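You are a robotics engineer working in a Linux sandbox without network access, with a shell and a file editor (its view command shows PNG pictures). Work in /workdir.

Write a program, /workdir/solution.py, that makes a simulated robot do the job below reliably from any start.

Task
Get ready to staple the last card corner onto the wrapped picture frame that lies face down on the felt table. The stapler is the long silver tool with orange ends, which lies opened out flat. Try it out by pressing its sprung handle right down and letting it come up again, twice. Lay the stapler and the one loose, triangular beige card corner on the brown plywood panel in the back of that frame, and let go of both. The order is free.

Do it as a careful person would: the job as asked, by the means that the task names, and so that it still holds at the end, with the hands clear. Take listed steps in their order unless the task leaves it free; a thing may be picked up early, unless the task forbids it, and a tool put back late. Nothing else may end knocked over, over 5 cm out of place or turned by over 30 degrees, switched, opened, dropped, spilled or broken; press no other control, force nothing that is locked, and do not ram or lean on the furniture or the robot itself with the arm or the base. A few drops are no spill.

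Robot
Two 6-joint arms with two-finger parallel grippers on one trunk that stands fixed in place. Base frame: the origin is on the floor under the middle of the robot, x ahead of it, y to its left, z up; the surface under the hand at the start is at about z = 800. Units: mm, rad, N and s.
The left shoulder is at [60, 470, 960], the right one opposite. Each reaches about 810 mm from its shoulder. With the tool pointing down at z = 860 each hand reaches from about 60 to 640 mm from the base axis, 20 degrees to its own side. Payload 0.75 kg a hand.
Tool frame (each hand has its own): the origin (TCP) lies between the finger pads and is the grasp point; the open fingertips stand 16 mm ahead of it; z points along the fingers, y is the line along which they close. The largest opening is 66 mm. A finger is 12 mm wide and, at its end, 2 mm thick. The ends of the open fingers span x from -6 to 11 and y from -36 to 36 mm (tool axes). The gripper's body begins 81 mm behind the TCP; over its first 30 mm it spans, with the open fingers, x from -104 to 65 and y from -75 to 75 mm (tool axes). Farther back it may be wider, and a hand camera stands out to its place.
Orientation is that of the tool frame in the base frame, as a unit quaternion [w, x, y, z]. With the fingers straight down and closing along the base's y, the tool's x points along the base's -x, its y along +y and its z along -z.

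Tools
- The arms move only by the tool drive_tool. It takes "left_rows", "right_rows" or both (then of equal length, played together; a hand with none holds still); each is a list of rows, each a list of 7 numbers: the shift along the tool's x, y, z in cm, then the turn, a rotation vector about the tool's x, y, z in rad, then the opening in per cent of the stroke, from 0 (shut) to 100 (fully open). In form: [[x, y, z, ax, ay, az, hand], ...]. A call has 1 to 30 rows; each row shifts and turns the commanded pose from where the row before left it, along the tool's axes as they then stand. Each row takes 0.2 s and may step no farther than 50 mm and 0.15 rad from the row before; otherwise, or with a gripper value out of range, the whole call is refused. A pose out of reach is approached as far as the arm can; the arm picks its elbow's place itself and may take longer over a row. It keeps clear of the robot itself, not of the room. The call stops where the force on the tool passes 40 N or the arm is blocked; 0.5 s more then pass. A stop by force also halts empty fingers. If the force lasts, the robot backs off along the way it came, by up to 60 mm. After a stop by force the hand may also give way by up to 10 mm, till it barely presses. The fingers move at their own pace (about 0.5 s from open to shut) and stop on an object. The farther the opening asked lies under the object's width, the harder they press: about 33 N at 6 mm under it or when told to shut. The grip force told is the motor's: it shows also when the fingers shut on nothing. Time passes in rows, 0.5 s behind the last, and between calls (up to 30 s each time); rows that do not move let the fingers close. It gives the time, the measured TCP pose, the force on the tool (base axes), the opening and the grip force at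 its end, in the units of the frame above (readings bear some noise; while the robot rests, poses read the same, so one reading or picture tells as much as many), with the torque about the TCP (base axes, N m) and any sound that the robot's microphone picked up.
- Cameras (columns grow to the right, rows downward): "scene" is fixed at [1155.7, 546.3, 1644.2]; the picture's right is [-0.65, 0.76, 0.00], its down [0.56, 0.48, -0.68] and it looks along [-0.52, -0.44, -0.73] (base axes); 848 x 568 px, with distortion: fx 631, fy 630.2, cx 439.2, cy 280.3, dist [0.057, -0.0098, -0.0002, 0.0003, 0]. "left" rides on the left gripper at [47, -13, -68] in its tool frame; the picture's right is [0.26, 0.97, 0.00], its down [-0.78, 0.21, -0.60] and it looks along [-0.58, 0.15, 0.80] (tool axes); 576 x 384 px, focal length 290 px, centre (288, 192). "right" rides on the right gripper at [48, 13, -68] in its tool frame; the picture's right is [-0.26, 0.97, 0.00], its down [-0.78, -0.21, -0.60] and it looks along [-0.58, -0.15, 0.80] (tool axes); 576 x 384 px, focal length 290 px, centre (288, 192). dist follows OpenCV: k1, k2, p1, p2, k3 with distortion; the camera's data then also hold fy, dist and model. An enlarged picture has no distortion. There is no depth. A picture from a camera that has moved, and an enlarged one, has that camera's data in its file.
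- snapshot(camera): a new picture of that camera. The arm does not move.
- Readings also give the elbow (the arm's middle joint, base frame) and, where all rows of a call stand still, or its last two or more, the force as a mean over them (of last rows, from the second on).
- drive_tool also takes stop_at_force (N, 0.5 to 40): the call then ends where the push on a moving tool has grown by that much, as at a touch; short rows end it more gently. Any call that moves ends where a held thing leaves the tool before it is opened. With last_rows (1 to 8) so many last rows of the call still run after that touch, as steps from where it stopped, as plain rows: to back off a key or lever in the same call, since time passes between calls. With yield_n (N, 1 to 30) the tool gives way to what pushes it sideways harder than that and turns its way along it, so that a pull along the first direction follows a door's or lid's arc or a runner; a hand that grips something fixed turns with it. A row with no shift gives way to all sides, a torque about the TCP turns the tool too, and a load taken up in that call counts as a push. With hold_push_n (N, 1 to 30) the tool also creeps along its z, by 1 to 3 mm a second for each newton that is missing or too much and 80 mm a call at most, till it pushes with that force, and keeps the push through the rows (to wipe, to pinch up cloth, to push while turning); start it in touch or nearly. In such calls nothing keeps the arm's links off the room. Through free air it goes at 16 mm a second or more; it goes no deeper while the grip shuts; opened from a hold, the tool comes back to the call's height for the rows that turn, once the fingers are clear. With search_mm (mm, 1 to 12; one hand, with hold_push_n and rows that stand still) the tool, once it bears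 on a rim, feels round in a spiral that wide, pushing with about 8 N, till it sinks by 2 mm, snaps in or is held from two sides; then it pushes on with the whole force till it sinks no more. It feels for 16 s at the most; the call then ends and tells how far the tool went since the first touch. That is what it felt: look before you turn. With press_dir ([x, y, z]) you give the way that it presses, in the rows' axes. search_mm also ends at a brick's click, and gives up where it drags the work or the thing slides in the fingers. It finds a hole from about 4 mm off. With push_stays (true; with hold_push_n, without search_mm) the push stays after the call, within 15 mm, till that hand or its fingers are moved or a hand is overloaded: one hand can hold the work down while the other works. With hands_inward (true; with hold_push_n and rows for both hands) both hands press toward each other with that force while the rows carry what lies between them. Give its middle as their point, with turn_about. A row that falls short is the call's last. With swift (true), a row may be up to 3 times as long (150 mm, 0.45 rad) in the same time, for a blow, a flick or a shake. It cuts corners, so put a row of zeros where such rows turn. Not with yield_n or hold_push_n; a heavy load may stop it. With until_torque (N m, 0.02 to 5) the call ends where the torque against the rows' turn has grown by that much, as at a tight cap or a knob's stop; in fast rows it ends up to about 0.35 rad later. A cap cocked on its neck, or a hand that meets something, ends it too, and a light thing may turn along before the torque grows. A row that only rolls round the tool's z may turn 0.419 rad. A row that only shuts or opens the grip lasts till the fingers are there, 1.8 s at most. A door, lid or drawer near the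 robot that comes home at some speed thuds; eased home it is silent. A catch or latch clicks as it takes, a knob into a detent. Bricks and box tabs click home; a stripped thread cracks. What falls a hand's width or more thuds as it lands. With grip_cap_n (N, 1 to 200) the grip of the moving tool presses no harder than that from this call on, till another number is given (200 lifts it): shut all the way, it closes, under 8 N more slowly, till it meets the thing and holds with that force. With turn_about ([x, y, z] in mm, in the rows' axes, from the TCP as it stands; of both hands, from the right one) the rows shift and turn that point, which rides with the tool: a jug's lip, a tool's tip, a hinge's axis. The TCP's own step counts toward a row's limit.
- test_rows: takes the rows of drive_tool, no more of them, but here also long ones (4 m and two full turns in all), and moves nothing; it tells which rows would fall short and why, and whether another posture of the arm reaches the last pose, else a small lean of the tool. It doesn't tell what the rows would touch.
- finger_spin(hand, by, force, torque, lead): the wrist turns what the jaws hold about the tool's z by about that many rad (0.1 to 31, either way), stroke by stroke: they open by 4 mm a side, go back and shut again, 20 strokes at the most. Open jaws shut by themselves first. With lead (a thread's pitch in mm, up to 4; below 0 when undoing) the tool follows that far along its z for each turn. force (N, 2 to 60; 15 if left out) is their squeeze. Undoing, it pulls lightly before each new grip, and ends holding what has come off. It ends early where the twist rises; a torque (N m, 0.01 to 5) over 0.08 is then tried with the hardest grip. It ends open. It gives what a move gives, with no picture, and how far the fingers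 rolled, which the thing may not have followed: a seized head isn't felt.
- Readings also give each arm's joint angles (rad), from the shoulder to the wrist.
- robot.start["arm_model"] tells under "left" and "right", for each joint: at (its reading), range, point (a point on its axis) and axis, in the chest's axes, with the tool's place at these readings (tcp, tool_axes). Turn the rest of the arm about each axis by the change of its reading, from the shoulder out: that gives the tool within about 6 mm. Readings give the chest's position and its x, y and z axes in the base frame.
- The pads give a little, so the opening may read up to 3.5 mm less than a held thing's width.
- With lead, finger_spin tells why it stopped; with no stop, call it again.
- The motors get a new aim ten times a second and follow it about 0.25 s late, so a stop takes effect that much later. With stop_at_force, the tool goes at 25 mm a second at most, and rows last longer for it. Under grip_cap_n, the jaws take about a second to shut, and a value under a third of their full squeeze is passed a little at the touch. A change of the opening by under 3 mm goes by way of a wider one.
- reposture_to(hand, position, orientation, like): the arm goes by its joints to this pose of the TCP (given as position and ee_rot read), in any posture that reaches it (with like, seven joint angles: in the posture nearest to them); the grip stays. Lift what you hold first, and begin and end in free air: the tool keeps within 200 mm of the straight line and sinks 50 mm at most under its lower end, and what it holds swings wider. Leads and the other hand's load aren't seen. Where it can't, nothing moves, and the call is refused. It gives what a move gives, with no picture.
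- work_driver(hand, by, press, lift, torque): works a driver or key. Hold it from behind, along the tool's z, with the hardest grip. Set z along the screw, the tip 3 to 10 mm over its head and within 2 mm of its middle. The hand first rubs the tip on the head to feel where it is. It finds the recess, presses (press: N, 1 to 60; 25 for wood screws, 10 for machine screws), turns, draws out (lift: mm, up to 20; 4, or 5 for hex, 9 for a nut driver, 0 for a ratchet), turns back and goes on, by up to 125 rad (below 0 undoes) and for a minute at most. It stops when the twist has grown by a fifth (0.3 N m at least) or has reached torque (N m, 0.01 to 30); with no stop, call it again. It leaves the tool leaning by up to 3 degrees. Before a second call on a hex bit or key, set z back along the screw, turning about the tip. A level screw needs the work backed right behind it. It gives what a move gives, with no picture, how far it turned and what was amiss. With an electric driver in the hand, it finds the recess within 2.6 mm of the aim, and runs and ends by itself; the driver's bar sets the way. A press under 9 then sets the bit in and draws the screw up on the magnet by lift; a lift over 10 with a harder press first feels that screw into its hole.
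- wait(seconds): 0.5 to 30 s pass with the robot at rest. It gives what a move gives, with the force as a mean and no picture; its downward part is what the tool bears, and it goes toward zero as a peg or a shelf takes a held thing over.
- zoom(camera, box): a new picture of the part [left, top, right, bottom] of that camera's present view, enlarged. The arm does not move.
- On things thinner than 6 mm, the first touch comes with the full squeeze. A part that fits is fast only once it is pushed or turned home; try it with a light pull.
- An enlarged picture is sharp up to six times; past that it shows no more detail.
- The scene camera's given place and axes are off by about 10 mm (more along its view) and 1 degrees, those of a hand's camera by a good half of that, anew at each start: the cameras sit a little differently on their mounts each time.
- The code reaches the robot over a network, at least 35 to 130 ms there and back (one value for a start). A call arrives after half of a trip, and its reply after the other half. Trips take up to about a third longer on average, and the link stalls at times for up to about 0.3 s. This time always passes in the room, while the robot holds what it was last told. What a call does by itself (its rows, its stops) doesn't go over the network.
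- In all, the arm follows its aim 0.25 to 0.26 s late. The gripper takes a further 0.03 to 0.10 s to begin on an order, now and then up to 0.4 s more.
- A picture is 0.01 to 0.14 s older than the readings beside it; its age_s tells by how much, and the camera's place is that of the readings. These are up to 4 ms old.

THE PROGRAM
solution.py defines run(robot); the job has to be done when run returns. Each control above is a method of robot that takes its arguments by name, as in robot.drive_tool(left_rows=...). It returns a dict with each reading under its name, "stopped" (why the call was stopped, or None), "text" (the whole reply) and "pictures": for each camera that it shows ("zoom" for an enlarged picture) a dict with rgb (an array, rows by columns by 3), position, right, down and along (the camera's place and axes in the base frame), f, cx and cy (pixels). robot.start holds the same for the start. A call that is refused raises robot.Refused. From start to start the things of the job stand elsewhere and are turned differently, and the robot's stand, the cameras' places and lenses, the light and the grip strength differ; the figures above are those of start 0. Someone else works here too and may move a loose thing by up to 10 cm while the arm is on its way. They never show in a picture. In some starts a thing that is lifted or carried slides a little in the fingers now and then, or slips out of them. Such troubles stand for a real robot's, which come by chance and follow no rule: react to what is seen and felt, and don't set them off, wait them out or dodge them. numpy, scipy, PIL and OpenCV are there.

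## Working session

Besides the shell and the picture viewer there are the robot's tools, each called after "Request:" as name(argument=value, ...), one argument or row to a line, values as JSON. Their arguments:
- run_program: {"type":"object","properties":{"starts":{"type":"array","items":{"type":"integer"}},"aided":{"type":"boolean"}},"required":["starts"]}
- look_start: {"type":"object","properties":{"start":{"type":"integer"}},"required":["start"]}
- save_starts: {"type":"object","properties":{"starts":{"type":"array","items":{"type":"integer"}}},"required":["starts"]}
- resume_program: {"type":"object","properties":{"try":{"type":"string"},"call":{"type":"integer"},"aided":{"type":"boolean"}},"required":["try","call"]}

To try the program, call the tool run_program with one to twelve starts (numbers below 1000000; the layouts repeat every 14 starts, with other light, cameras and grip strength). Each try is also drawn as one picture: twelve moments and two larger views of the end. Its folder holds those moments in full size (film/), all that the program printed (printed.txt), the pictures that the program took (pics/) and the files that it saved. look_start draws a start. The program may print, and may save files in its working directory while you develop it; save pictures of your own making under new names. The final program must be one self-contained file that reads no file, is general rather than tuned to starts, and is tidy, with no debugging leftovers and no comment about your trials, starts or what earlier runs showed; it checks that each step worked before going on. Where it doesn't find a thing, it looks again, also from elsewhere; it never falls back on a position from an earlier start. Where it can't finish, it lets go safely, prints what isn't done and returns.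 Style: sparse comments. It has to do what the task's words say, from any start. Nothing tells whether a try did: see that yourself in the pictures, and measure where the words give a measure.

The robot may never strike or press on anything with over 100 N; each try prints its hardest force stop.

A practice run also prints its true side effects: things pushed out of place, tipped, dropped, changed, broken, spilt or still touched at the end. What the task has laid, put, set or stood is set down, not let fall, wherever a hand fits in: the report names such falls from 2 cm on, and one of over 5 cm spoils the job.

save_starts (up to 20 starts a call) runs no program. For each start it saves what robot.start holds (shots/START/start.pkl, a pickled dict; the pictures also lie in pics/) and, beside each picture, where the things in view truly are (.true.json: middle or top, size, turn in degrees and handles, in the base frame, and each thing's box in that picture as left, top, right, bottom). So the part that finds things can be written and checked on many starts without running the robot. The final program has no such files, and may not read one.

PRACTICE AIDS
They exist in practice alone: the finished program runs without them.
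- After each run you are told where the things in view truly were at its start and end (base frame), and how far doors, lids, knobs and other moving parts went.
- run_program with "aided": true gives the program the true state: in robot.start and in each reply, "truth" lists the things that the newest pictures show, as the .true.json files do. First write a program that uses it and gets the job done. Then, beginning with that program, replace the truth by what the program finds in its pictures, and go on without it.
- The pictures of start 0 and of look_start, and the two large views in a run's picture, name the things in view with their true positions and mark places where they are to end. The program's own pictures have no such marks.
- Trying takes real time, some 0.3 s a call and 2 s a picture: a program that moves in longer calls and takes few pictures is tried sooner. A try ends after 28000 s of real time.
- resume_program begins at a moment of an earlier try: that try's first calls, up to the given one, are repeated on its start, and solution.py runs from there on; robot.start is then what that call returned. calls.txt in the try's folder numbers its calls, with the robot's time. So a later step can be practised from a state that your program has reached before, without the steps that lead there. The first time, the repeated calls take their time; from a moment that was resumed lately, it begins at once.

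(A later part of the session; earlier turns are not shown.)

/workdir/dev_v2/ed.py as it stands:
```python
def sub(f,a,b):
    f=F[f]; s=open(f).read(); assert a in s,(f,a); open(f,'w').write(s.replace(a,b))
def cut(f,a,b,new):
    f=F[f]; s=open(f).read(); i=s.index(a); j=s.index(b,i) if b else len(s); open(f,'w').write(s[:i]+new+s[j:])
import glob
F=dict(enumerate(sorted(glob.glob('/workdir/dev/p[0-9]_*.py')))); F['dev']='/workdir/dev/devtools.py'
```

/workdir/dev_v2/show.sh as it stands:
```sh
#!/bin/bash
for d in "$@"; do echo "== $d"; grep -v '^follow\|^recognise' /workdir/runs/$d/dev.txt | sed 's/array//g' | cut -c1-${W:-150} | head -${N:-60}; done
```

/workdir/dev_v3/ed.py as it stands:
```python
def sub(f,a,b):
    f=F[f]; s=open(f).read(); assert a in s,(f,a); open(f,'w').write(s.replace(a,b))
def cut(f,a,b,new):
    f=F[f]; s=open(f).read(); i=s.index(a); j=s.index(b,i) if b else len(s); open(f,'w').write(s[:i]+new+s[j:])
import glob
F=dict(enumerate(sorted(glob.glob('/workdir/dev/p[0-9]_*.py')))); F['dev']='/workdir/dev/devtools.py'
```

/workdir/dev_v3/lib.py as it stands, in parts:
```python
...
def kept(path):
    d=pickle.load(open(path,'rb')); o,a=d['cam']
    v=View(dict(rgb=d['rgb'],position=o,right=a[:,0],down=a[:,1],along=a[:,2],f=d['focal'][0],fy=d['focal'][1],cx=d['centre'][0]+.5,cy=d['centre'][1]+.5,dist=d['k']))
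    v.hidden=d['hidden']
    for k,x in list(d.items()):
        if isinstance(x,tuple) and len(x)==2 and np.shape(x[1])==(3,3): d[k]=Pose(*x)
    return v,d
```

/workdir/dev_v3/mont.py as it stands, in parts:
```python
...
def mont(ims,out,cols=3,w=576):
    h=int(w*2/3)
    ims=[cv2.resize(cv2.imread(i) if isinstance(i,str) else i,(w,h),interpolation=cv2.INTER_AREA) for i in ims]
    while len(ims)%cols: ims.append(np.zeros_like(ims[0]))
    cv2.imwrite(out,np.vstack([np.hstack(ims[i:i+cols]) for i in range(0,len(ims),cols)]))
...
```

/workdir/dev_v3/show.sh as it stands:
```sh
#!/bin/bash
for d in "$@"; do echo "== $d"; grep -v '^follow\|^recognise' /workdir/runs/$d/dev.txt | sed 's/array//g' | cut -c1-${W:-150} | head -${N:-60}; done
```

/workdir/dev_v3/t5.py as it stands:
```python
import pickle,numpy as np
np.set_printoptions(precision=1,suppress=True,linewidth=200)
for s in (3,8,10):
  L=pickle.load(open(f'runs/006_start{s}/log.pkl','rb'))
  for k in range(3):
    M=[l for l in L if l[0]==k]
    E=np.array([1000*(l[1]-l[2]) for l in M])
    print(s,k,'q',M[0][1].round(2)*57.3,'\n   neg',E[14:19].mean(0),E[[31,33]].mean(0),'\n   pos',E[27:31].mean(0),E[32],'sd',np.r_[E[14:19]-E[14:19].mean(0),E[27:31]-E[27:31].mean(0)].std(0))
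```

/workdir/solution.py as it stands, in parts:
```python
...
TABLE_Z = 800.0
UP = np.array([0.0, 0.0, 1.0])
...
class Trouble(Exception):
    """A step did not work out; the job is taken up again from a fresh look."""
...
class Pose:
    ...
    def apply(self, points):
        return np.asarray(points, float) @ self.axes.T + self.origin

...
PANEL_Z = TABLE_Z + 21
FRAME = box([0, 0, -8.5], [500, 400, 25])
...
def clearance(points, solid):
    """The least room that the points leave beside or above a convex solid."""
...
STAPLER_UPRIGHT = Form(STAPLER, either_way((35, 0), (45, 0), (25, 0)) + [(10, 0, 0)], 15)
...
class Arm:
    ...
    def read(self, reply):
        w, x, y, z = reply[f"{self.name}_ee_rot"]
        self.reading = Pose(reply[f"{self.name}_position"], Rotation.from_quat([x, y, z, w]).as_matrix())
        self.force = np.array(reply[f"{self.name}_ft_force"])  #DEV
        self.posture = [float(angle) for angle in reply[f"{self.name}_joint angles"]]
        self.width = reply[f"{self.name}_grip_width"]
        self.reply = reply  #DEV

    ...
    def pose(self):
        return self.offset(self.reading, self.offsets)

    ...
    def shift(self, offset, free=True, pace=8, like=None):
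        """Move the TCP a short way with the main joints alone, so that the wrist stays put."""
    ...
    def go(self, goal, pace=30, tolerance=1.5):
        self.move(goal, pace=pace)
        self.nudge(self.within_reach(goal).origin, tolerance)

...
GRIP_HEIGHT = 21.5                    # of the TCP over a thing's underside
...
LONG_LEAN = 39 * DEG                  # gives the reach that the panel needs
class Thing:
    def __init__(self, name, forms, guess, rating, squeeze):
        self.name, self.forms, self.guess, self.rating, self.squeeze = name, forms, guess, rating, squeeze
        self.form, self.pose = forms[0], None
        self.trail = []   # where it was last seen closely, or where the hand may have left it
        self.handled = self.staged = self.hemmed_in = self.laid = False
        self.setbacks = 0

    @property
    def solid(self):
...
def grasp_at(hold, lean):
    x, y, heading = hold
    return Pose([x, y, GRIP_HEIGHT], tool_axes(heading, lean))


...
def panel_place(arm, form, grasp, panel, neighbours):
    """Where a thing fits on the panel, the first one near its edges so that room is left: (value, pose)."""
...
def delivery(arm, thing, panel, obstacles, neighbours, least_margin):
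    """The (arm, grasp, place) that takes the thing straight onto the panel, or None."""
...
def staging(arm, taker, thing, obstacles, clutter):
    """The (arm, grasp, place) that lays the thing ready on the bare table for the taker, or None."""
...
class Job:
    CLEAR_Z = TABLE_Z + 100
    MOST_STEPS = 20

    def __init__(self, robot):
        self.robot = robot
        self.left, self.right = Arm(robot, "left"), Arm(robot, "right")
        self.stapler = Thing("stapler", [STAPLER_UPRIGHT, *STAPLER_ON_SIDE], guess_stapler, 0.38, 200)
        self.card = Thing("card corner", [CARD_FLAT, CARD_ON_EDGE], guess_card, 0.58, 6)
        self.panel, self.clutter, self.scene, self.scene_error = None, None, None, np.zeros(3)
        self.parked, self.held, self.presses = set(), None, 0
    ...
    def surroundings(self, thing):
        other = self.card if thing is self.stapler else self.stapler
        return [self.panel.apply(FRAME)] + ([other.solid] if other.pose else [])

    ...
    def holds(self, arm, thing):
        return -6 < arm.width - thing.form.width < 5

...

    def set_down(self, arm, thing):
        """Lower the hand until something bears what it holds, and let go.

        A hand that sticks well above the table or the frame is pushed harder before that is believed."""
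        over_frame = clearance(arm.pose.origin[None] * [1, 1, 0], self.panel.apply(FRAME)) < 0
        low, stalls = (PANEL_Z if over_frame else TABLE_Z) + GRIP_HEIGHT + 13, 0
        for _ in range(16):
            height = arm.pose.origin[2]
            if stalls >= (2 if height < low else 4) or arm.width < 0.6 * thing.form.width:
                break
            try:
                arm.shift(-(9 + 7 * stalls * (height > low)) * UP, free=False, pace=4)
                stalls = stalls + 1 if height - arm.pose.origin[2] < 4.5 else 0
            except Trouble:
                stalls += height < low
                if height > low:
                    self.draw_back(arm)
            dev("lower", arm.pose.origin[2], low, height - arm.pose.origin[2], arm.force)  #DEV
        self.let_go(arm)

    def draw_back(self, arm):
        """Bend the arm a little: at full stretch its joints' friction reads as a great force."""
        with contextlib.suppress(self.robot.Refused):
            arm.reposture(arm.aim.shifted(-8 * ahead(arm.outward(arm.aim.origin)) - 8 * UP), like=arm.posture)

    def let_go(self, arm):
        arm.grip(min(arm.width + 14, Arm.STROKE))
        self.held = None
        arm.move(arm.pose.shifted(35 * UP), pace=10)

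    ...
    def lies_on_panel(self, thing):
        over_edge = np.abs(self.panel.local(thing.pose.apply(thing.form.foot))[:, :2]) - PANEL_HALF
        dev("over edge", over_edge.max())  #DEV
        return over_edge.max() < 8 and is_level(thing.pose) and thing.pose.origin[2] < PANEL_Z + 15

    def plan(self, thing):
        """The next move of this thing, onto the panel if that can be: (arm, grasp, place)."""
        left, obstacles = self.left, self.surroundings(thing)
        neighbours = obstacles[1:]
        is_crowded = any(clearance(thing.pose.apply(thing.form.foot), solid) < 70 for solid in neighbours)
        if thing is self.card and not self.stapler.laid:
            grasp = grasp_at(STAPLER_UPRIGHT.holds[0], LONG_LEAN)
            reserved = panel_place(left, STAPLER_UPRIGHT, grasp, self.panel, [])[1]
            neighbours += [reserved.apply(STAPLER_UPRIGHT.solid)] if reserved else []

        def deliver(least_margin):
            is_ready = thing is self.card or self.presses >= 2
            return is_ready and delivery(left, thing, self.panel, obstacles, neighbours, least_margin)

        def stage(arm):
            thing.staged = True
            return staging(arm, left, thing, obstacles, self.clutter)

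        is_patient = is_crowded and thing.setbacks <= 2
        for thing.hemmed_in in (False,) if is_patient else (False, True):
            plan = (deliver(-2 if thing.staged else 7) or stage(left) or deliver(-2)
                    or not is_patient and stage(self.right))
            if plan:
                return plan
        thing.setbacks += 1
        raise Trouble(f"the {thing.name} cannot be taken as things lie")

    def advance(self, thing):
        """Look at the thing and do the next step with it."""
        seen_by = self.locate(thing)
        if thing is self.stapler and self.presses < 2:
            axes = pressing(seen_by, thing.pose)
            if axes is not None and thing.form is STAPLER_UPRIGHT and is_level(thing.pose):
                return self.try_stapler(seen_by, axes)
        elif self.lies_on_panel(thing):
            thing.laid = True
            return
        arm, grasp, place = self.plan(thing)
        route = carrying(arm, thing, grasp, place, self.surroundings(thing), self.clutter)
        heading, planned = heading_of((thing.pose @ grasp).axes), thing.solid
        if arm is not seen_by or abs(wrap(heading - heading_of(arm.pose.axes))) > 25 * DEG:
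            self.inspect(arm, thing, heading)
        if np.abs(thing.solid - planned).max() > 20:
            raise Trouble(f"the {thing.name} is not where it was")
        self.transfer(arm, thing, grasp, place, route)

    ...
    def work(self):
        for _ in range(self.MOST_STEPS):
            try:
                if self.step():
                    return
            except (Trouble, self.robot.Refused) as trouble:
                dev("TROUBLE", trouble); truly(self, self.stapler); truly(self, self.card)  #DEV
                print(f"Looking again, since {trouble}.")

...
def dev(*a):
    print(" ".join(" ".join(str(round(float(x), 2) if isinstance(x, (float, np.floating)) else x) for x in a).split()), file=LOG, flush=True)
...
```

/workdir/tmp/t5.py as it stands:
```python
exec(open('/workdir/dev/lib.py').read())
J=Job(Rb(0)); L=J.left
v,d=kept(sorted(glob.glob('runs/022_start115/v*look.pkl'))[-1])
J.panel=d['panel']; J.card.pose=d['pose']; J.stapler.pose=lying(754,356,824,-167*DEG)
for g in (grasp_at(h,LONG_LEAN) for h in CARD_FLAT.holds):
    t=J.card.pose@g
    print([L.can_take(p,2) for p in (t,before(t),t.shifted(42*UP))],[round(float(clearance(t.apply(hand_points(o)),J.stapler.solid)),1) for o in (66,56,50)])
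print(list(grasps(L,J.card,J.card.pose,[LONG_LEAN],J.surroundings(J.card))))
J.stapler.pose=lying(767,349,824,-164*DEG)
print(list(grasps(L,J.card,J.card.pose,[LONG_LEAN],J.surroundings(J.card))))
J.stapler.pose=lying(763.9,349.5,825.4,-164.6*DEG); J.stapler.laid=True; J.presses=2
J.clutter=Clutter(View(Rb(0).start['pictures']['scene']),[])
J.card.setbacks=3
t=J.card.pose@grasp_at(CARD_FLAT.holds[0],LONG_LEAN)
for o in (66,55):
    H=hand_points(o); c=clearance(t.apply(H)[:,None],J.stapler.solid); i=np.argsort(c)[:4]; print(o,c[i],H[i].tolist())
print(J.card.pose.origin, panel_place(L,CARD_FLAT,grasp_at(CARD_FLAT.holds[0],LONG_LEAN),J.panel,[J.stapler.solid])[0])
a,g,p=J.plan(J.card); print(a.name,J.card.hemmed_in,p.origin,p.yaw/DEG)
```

```bash
cd /workdir && cat > tmp/e.py <<'E'
exec(open('/workdir/dev/ed.py').read())
cut(6,"    def set_down(","    def draw_back(",'''    def set_down(self, arm, thing):
        """Lower the hand until something bears what it holds, and let go.

        The higher over the table or the frame the hand sticks, the longer it is tried before that is believed."""
        over_frame = clearance(arm.pose.origin[None] * [1, 1, 0], self.panel.apply(FRAME)) < 0
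        resting, stalls = (PANEL_Z if over_frame else TABLE_Z) + GRIP_HEIGHT, 0
        for _ in range(16):
            height = arm.pose.origin[2]
            is_high = height > resting + 13
            if stalls >= (4 if is_high else 2 if height > resting + 1 else 1) or arm.width < 0.6 * thing.form.width:
                break
            try:
                arm.shift(-(9 + 7 * stalls * is_high) * UP, free=False, pace=4)
                stalls = stalls + 1 if height - arm.pose.origin[2] < 4.5 else 0
            except Trouble:
                if is_high:
                    self.draw_back(arm)
                else:
                    stalls += 1
            dev("lower", arm.pose.origin[2], resting, height - arm.pose.origin[2], arm.force)  #DEV
        self.let_go(arm)

''')
cut(6,"    def plan(","    def advance(",'''    def best_place(self, form, neighbours):
        return panel_place(self.left, form, grasp_at(form.holds[0], LONG_LEAN), self.panel, neighbours)

    def plan(self, thing):
        """The next move of this thing, onto the panel if that can be: (arm, grasp, place)."""
        obstacles = self.surroundings(thing)
        neighbours = obstacles[1:]
        is_crowded = any(clearance(thing.pose.apply(thing.form.foot), solid) < 70 for solid in neighbours)
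        may_wait = is_crowded and thing.setbacks <= 2
        if thing is self.card and not self.stapler.laid:
            reserved = self.best_place(STAPLER_UPRIGHT, [])[1]
            neighbours += [reserved.apply(STAPLER_UPRIGHT.solid)] if reserved else []
        attainable = max(self.best_place(thing.form, neighbours)[0], -17)
        thing.leeway = 8 - min(attainable, 0)

        def deliver(margin):
            if thing is self.stapler and self.presses < 2:
                return None
            return delivery(self.left, thing, self.panel, obstacles, neighbours, min(margin, attainable - 3))

        def stage(arm):
            thing.staged = True
            return staging(arm, self.left, thing, obstacles, self.clutter)

        thing.hemmed_in = False
        plan = deliver(-2 if thing.staged else 7) or stage(self.left) or deliver(-2)
        if not plan and not may_wait:
            plan = stage(self.right)
        if not plan and not may_wait:
            thing.hemmed_in = True
            plan = deliver(-2) or stage(self.left) or stage(self.right)
        if not plan:
            thing.setbacks += 1
            raise Trouble(f"the {thing.name} cannot be taken as things lie")
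        return plan

''')
sub(6,"over_edge.max() < 8 and","over_edge.max() < thing.leeway and")
sub(5,"        self.setbacks = 0\n","        self.setbacks = 0\n        self.leeway = 8   # how far it may reach over the tape round the panel\n")
E
python3 tmp/e.py; dev/build.sh final; python3 dev/lint.py; cat dev/build.sh; awk 'NF==0{n++; if(n==3) print "blank3 at",NR; next}{n=0}' solution.py
```

```text
unused {'run', '__init__', '_', 'steel', '__matmul__'}
undefined {'cv2', 'Rotation', 'itemgetter', 'trouble', 'contextlib', 'np', 'itertools'}
panel_in {'self'}
confirm {'self'}
seen_in_hand {'self'}
holds {'self'}
1 big gaps; 1375 lines
#!/bin/bash
# usage: build.sh dev|final|exp
cd /workdir
case $1 in
 exp) cat dev/p[0-4]_*.py dev/devtools.py dev/exp.py > solution.py;;
 dev) cat dev/p[0-9]_*.py dev/devtools.py $2 > solution.py;;
 final) cat dev/p[0-9]_*.py | grep -v '#DEV' > solution.py;;
esac
python3 -m py_compile solution.py
blank3 at 524
```

```bash
cd /workdir && sed -n 518,527p solution.py; cat > tmp/e.py <<'E'
exec(open('/workdir/dev/ed.py').read())
s=open(F[3]).read().rstrip('\n')+'\n'; open(F[3],'w').write(s)
sub(6,'''        thing.hemmed_in = False
        plan = deliver(-2 if thing.staged else 7) or stage(self.left) or deliver(-2)
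        if not plan and not may_wait:
            plan = stage(self.right)
        if not plan and not may_wait:
            thing.hemmed_in = True
            plan = deliver(-2) or stage(self.left) or stage(self.right)
        if not plan:
            thing.setbacks += 1
            raise Trouble(f"the {thing.name} cannot be taken as things lie")
        return plan
''','''        for hemmed_in in (False,) if may_wait else (False, True):
            thing.hemmed_in = hemmed_in
            plan = deliver(-2 if thing.staged else 7) or stage(self.left) or deliver(-2)
            if not plan and not may_wait:
                plan = stage(self.right)
            if plan:
                return plan
        thing.setbacks += 1
        raise Trouble(f"the {thing.name} cannot be taken as things lie")
''')
sub(6,'''            except (Trouble, self.robot.Refused) as trouble:
                dev("TROUBLE"''','''            except (Trouble, self.robot.Refused, ValueError, cv2.error) as trouble:
                dev("TROUBLE"''')
sub(6,"MOST_STEPS = 20","MOST_STEPS = 24")
E
python3 tmp/e.py; dev/build.sh final; python3 dev/lint.py | tail -1; awk 'length>120' solution.py | wc -l; grep -n -i 'dev(\|truth\|open(\|pickle\|start [0-9]\|trial\|earlier' solution.py; python3 tmp/t5.py | tail -1;  grep -n '#' solution.py | grep -v -- '-----' | cut -c1-150
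```

```text
        self.room = cv2.distanceTransform(bare.astype(np.uint8), cv2.DIST_L2, 3) * self.CELL

    def room_at(self, points):
        return sample(self.room, (points[..., :2] - self.corner) / self.CELL).min(-1)




# ---------------------------------------------------------------- arms

0 big gaps; 1371 lines
0
left True [742. 273. 826.] 151.7914082252304
149:# Stapler: origin on the table under the hinge, x toward the handle's orange cap.
156:# Card corner: origin on the table under the open side's middle, x along that side, y to the apex.
160:# Panel, as far as the tape leaves it bare: origin in its middle, x along its long side.
374:    # The exact place is where the colour is half way from the inner to the outer one.
535:    LEAST_BEND = 0.46                                 # of the elbow
536:    MAIN_STIFFNESS = np.array([60.0, 230.0, 200.0])   # N m / rad: pan, shoulder, elbow
537:    WRIST_STIFFNESS = np.array([10.4, 37.0])          # forearm roll, wrist bend
538:    # How far the aim has to lead each main joint when it turns back (first row) or forth.
787:GRIP_HEIGHT = 21.5                    # of the TCP over a thing's underside
788:CARRY_Z = TABLE_Z + 42 + GRIP_HEIGHT  # of the TCP: low, yet clear of all that lies on the table
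789:LONG_LEAN = 39 * DEG                  # gives the reach that the panel needs
796:        self.trail = []   # where it was last seen closely, or where the hand may have left it
799:        self.leeway = 8   # how far it may reach over the tape round the panel
```

```bash
cd /workdir && printf '\nSABOTAGE = 1\n' > tmp/sab.py && dev/build.sh dev tmp/sab.py
```

```text
(no output)
```

Request:
run_program(
  starts=[70,72,73,76,81],
  aided=true,
)

```text
start 70: the program ran to its end; ended at 369 s after 255 calls; force stops 0; side effects: none; picture: runs/026_start70/film.png
truly, at the start (base frame, mm): stapler handle middle [402.0, -29.0, 822.0], turned to -0.0 degrees (shut 0.0, open 8.0); stapler middle [420.0, -23.0, 805.0], turned -163.0 degrees; frame back top [860.0, 285.0, 821.0], turned -73.0 degrees; card corner middle [357.0, 145.0, 813.0], turned 40.0 degrees; stapler base middle [511.0, 5.0, 802.0], turned to 0.0 degrees (shut 170.0, open 0.0); cardboard strip middle [549.0, -165.0, 801.0], turned -90.0 degrees; screwdriver middle [579.0, 136.0, 812.0], turned 3.0 degrees; picture hanger middle [580.0, -299.0, 807.0], turned 30.0 degrees; hanging cord middle [522.0, -367.0, 802.0]; screwdriver shaft middle [578.0, 191.0, 811.0], turned 3.0 degrees; cardboard strip middle [720.0, -93.0, 801.0], turned -90.0 degrees; picture hanger middle [591.0, -357.0, 807.0], turned -15.0 degrees
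truly, at the end (base frame, mm): stapler handle middle [700.0, 336.0, 843.0], turned to -0.0 degrees (shut 0.0, open 8.0); stapler middle [717.0, 341.0, 826.0], turned -164.0 degrees; frame back top [860.0, 285.0, 821.0], turned -73.0 degrees; card corner middle [734.0, 278.0, 835.0], turned 15.0 degrees; hanging cord middle [522.0, -367.0, 802.0]; wood screw middle [596.0, -448.0, 806.0], turned 25.0 degrees; screw tin middle [608.0, -442.0, 807.0], turned -90.0 degrees; picture hanger middle [591.0, -357.0, 807.0], turned -15.0 degrees; picture hanger middle [580.0, -299.0, 807.0], turned 30.0 degrees; screwdriver shaft middle [578.0, 191.0, 811.0], turned 3.0 degrees; cardboard strip middle [549.0, -165.0, 801.0], turned -90.0 degrees
truly, parts that move: stapler handle turns from 0 (shut) to 8 (open) degrees: -0 at the start, -0 to 8 on the way, -0 at the end; stapler base turns from 170 (shut) to 0 (open) degrees: 0 at the start, 0 to 0.7 on the way, -0 at the end
Looking again, since the left arm's move was broken off (stopped in row 9 (left hand): the held thing left the tool; the commanded pose is now the measured one).
Looking again, since the stapler is not where it was.
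Looking again, since the left arm's move was broken off (stopped in row 10 (left hand): the held thing left the tool; the commanded pose is now the measured one).
Looking again, since SABOTAGE.
Looking again, since SABOTAGE.

start 72: the program ran to its end; ended at 363 s after 240 calls; force stops 0; side effects: none; picture: runs/026_start72/film.png
truly, at the start (base frame, mm): stapler handle middle [446.0, 52.0, 822.0], turned to -0.0 degrees (shut 0.0, open 8.0); stapler middle [447.0, 71.0, 805.0], turned -93.0 degrees; frame back top [860.0, 285.0, 821.0], turned -73.0 degrees; card corner middle [380.0, 96.0, 813.0], turned 172.0 degrees; stapler base middle [452.0, 166.0, 802.0], turned to 0.0 degrees (shut 170.0, open 0.0); cardboard strip middle [549.0, -165.0, 801.0], turned -90.0 degrees; screwdriver middle [579.0, 136.0, 812.0], turned 3.0 degrees; screwdriver shaft middle [578.0, 190.0, 811.0], turned 3.0 degrees; picture hanger middle [580.0, -299.0, 807.0], turned 30.0 degrees; hanging cord middle [522.0, -367.0, 802.0]; cardboard strip middle [720.0, -93.0, 801.0], turned -90.0 degrees; picture hanger middle [591.0, -357.0, 807.0], turned -15.0 degrees
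truly, at the end (base frame, mm): stapler handle middle [709.0, 340.0, 843.0], turned to -0.0 degrees (shut 0.0, open 8.0); stapler middle [727.0, 345.0, 826.0], turned -164.0 degrees; frame back top [860.0, 285.0, 821.0], turned -73.0 degrees; card corner middle [739.0, 282.0, 835.0], turned 22.0 degrees; hanging cord middle [522.0, -367.0, 802.0]; wood screw middle [596.0, -448.0, 806.0], turned 25.0 degrees; wood screw middle [602.0, -427.0, 806.0], turned -50.0 degrees; screw tin middle [608.0, -442.0, 807.0], turned -90.0 degrees; picture hanger middle [591.0, -357.0, 807.0], turned -15.0 degrees; wood screw middle [613.0, -430.0, 806.0], turned 102.0 degrees; picture hanger middle [580.0, -299.0, 807.0], turned 30.0 degrees; screwdriver shaft middle [578.0, 190.0, 811.0], turned 3.0 degrees; cardboard strip middle [549.0, -165.0, 801.0], turned -90.0 degrees
truly, parts that move: stapler handle turns from 0 (shut) to 8 (open) degrees: -0 at the start, -0 to 8 on the way, -0 at the end; stapler base turns from 170 (shut) to 0 (open) degrees: 0 at the start, 0 to 3.5 on the way, -0 at the end
Looking again, since SABOTAGE.
Looking again, since SABOTAGE.

start 73: the program ran to its end; ended at 324 s after 210 calls; force stops 0; side effects: none; picture: runs/026_start73/film.png
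truly, at the start (base frame, mm): stapler handle middle [408.0, 93.0, 822.0], turned to -0.0 degrees (shut 0.0, open 8.0); stapler middle [422.0, 80.0, 805.0], turned 137.0 degrees; frame back top [860.0, 285.0, 821.0], turned -73.0 degrees; card corner middle [312.0, 29.0, 813.0], turned 170.0 degrees; stapler base middle [491.0, 14.0, 802.0], turned to 0.0 degrees (shut 170.0, open 0.0); cardboard strip middle [549.0, -165.0, 801.0], turned -90.0 degrees; screwdriver shaft middle [578.0, 191.0, 811.0], turned 3.0 degrees; screwdriver middle [579.0, 136.0, 812.0], turned 3.0 degrees; picture hanger middle [580.0, -299.0, 807.0], turned 30.0 degrees; hanging cord middle [522.0, -367.0, 802.0]; cardboard strip middle [720.0, -93.0, 801.0], turned -90.0 degrees; picture hanger middle [591.0, -357.0, 807.0], turned -15.0 degrees
truly, at the end (base frame, mm): stapler handle middle [717.0, 337.0, 843.0], turned to -0.0 degrees (shut 0.0, open 8.0); stapler middle [735.0, 343.0, 826.0], turned -163.0 degrees; frame back top [860.0, 285.0, 821.0], turned -73.0 degrees; card corner middle [749.0, 276.0, 835.0], turned 12.0 degrees; hanging cord middle [522.0, -367.0, 802.0]; wood screw middle [596.0, -448.0, 806.0], turned 25.0 degrees; wood screw middle [602.0, -427.0, 806.0], turned -50.0 degrees; screw tin middle [608.0, -442.0, 807.0], turned -90.0 degrees; picture hanger middle [591.0, -357.0, 807.0], turned -15.0 degrees; wood screw middle [613.0, -430.0, 806.0], turned 102.0 degrees; wood screw middle [620.0, -460.0, 806.0], turned -179.0 degrees; picture hanger middle [580.0, -299.0, 807.0], turned 30.0 degrees; screwdriver shaft middle [578.0, 191.0, 811.0], turned 2.0 degrees; cardboard strip middle [549.0, -165.0, 801.0], turned -90.0 degrees
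truly, parts that move: stapler handle turns from 0 (shut) to 8 (open) degrees: -0 at the start, -0 to 8 on the way, -0 at the end; stapler base turns from 170 (shut) to 0 (open) degrees: 0 at the start, 0 to 9.6 on the way, -0 at the end
Looking again, since SABOTAGE.
Looking again, since SABOTAGE.

start 76: the program ran to its end; ended at 540 s after 325 calls; force stops 0; side effects: none; picture: runs/026_start76/film.png
truly, at the start (base frame, mm): stapler handle middle [503.0, -52.0, 822.0], turned to -0.0 degrees (shut 0.0, open 8.0); stapler middle [486.0, -44.0, 805.0], turned -26.0 degrees; frame back top [860.0, 285.0, 821.0], turned -73.0 degrees; card corner middle [269.0, 199.0, 813.0], turned 1.0 degrees; stapler base middle [400.0, -2.0, 802.0], turned to 0.0 degrees (shut 170.0, open 0.0); cardboard strip middle [549.0, -165.0, 801.0], turned -90.0 degrees; screwdriver middle [579.0, 136.0, 812.0], turned 3.0 degrees; picture hanger middle [580.0, -299.0, 807.0], turned 30.0 degrees; screwdriver shaft middle [578.0, 191.0, 811.0], turned 3.0 degrees; hanging cord middle [522.0, -367.0, 802.0]; cardboard strip middle [720.0, -93.0, 801.0], turned -90.0 degrees; picture hanger middle [591.0, -357.0, 807.0], turned -15.0 degrees
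truly, at the end (base frame, mm): stapler handle middle [698.0, 317.0, 832.0], turned to -0.0 degrees (shut 0.0, open 8.0); stapler middle [715.0, 299.0, 830.0], turned 176.0 degrees; frame back top [860.0, 285.0, 821.0], turned -73.0 degrees; card corner middle [741.0, 258.0, 835.0], turned 18.0 degrees; hanging cord middle [522.0, -367.0, 802.0]; wood screw middle [596.0, -448.0, 806.0], turned 25.0 degrees; wood screw middle [602.0, -427.0, 806.0], turned -50.0 degrees; screw tin middle [608.0, -442.0, 807.0], turned -90.0 degrees; picture hanger middle [591.0, -357.0, 807.0], turned -15.0 degrees; wood screw middle [613.0, -430.0, 806.0], turned 102.0 degrees; wood screw middle [620.0, -460.0, 806.0], turned -179.0 degrees; picture hanger middle [580.0, -299.0, 807.0], turned 30.0 degrees; screwdriver shaft middle [578.0, 191.0, 811.0], turned 1.0 degrees; cardboard strip middle [549.0, -165.0, 801.0], turned -90.0 degrees
truly, parts that move: stapler handle turns from 0 (shut) to 8 (open) degrees: -0 at the start, -0 to 8 on the way, -0 at the end; stapler base turns from 170 (shut) to 0 (open) degrees: 0 at the start, 0 to 8.7 on the way, 8.4 at the end
Looking again, since SABOTAGE.
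Looking again, since the fingers did not get down beside the stapler.
Looking again, since the fingers did not get down beside the stapler.
Looking again, since SABOTAGE.
Looking again, since the stapler cannot be taken as things lie.
Looking again, since the stapler cannot be taken as things lie.
Looking again, since the stapler cannot be taken as things lie.
Looking again, since the stapler cannot be taken as things lie.
Looking again, since the stapler cannot be taken as things lie.
Looking again, since the stapler cannot be taken as things lie.
Looking again, since the stapler cannot be taken as things lie.

start 81: the program ran to its end; ended at 306 s after 203 calls; force stops 0; side effects: none; picture: runs/026_start81/film.png
truly, at the start (base frame, mm): stapler handle middle [421.0, 235.0, 822.0], turned to -0.0 degrees (shut 0.0, open 8.0); stapler middle [409.0, 221.0, 805.0], turned 49.0 degrees; frame back top [860.0, 285.0, 821.0], turned -73.0 degrees; card corner middle [372.0, -12.0, 813.0], turned -53.0 degrees; stapler base middle [346.0, 149.0, 802.0], turned to 0.0 degrees (shut 170.0, open 0.0); screwdriver middle [579.0, 136.0, 812.0], turned 3.0 degrees; cardboard strip middle [549.0, -165.0, 801.0], turned -90.0 degrees; screwdriver shaft middle [578.0, 190.0, 811.0], turned 3.0 degrees; cardboard strip middle [720.0, -93.0, 801.0], turned -90.0 degrees
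truly, at the end (base frame, mm): stapler handle middle [704.0, 326.0, 843.0], turned to -0.0 degrees (shut 0.0, open 8.0); stapler middle [722.0, 332.0, 826.0], turned -162.0 degrees; frame back top [860.0, 285.0, 821.0], turned -73.0 degrees; card corner middle [736.0, 266.0, 835.0], turned 23.0 degrees; hanging cord middle [522.0, -367.0, 802.0]; wood screw middle [602.0, -427.0, 806.0], turned -50.0 degrees; screw tin middle [608.0, -442.0, 807.0], turned -90.0 degrees; wood screw middle [613.0, -430.0, 806.0], turned 102.0 degrees; picture hanger middle [591.0, -357.0, 807.0], turned -15.0 degrees; screwdriver shaft middle [577.0, 191.0, 811.0], turned 5.0 degrees; cardboard strip middle [549.0, -165.0, 801.0], turned -90.0 degrees
truly, parts that move: stapler handle turns from 0 (shut) to 8 (open) degrees: -0 at the start, -0 to 8 on the way, -0 at the end; stapler base turns from 170 (shut) to 0 (open) degrees: 0 at the start, 0 to 0.3 on the way, -0 at the end
Looking again, since SABOTAGE.
Looking again, since SABOTAGE.
```

```bash
cd /workdir && N=400 W=110 dev/show.sh 026_start76 | sed -n '/SABOTAGE/,$p' | grep -v 'card corner\|^lower\|^in hand' | awk '!s[$0]++' | head -60; cat > tmp/t8.py <<'E'
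exec(open('/workdir/dev/lib.py').read())
ims=[]
for f in sorted(glob.glob('runs/026_start76/v*.pkl')):
    v,d=kept(f)
    if d['thing']=='stapler' and d['true'] and d['true'][4]>8 and d['tag']!='held': ims.append((f[-16:],v.rgb[:,:,::-1].astype(np.uint8)))
print([i[0] for i in ims])
mont([ims[i][1] for i in (0,2,4,6,8,-2)],'tmp/a.png',3,420)
E
python3 tmp/t8.py
```

```text
TROUBLE SABOTAGE
TRUE stapler [553. 213. 815.] 145.0 tilt 78 base 0.2
inspect left stapler [545.7 201.1 811.6] 143.46 9.21
inspect left stapler [545.1 201.2 811.5] 143.55 8.66
over edge 191.17
transfer left stapler [12. -8. 21.5] 10.0 to [486.6 239.5 800. ] 92.0 16
confirm stapler 0.44 0.56 [0.7 3.1 3. ]
down [-0.9 0.3 -1.2] [ 3.8 -2.5 -1.4]
gripped stapler 13.2 [-0.4 0.5 -0.8]
TRUE lifted 13.0 stapler [552. 212. 843.] 145.0 tilt 89 base 0.4
TRUE crossing 2 stapler [552. 212. 843.] 145.0 tilt 89 base 0.4
TRUE carried 13.0 stapler [496. 240. 843.] 93.0 tilt 90 base 0.4
TRUE put stapler [506. 237. 803.] 99.0 tilt 79 base 7.6
inspect left stapler [490.8 232.5 800. ] 93.52 0.0
TRUE stapler [506. 237. 803.] 99.0 tilt 79 base 7.6
over edge 216.88
inspect left stapler [490.3 234.2 799.7] 93.84 0.0
transfer left stapler [12. -8. 21.5] 39.0 to [740.2 263.9 825.4] 146.07 14
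confirm stapler 0.38 0.32 [ 8.5 -4.5 -7.6]
down [-0.3 1. 6.1] [-15.4 7. 7.2]
TROUBLE the fingers did not get down beside the stapler
inspect left stapler [491.6 232.3 799.9] 93.8 0.0
over edge 215.7
inspect left stapler [490.6 233.7 795.5] 93.77 0.0
confirm stapler 0.34 0.34 [ 8.9 -13.3 -5.7]
down [-0.8 1.4 8.8] [-2.3 5.1 11.8]
over edge 460.76
down [-0.3 1.3 -2.1] [ 0.3 -2.4 -1.8]
over edge 431.35
down [0.2 0.8 0.5] [-1.6 8.1 -0.8]
over edge 12.33
down [-1.8 1.5 -2.2] [4.9 0.2 0.1]
over edge -17.29
inspect left stapler [490.9 233.4 799.5] 93.27 0.0
over edge 216.87
inspect left stapler [490.8 233.6 795.7] 93.82 0.0
transfer left stapler [12. -8. 21.5] 39.0 to [759.9 294.2 825.4] 171.07 23
confirm stapler 0.4 0.28 [ 8.2 -6.1 -3.9]
down [-0.5 -0. 6.5] [0.8 3.1 7.7]
gripped stapler 13.2 [3. 0.7 6.3]
TRUE lifted 13.2 stapler [509. 239. 848.] 100.0 tilt 89 base 8.7
TRUE crossing 1 stapler [533. 295. 850.] 116.0 tilt 88 base 8.6
TRUE carried 13.2 stapler [752. 304. 841.] 176.0 tilt 88 base 8.6
TRUE put stapler [754. 300. 824.] 176.0 tilt 79 base 8.4
inspect left stapler [742.9 280.4 825.1] 169.76 0.0
TRUE stapler [754. 300. 824.] 176.0 tilt 79 base 8.4
over edge 8.39
TROUBLE the stapler cannot be taken as things lie
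inspect left stapler [742.3 279.2 825.2] 169.83 0.0
over edge 9.26
inspect left stapler [742.8 279.1 825.1] 169.91 0.0
over edge 8.9
inspect left stapler [743.1 279.1 825.1] 169.85 0.0
over edge 8.6
inspect left stapler [742.8 279.3 825.1] 169.81 0.0
over edge 8.8
inspect left stapler [743.4 279.1 825.1] 169.83 0.0
over edge 8.25
inspect left stapler [743. 279.2 825. ] 169.81 0.0
over edge 8.59
['76/v016_look.pkl', '76/v017_look.pkl', 'v018_confirm.pkl', '76/v021_look.pkl', '76/v022_look.pkl', 'v023_confirm.pkl', '76/v024_look.pkl', '76/v025_look.pkl', 'v026_confirm.pkl', '76/v040_look.pkl', '76/v041_look.pkl', 'v042_confirm.pkl', '76/v045_look.pkl', '76/v046_look.pkl', '76/v047_look.pkl', '76/v048_look.pkl', '76/v049_look.pkl', '76/v050_look.pkl', '76/v051_look.pkl', '76/v052_look.pkl', '76/v053_look.pkl']
```

View /workdir/tmp/a.png

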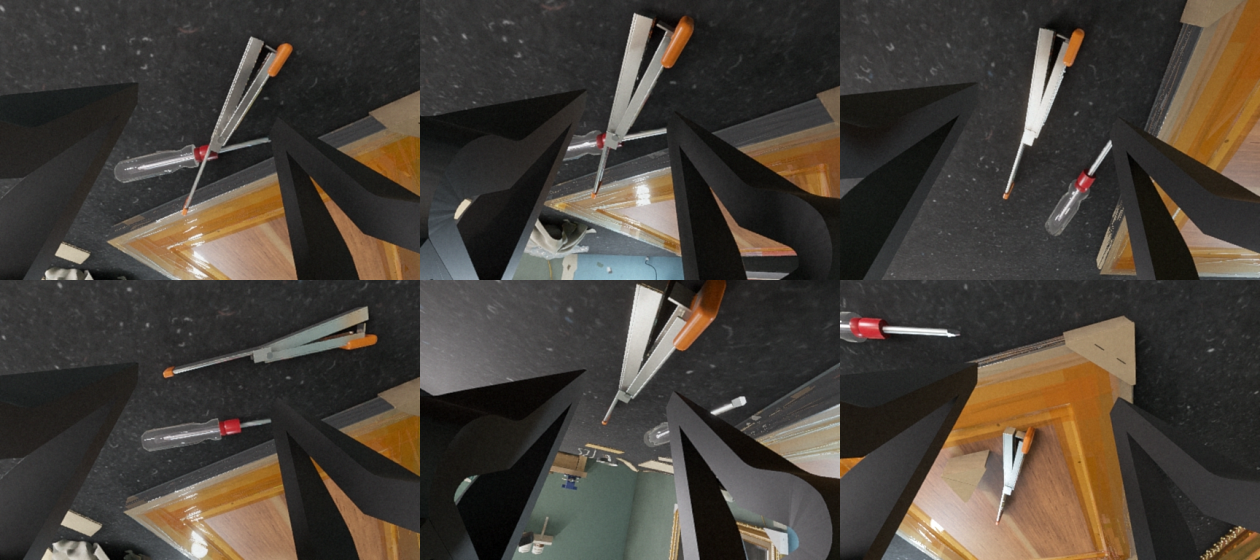

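```bash
cd /workdir && dev/build.sh final && rm -rf dev_v3 && cp -r dev dev_v3 && md5sum solution.py && grep -c 'DEV\|SABOTAGE' solution.py
```

```text
1bd649f369c63ace28e2d88fe3231145  solution.py
0
```

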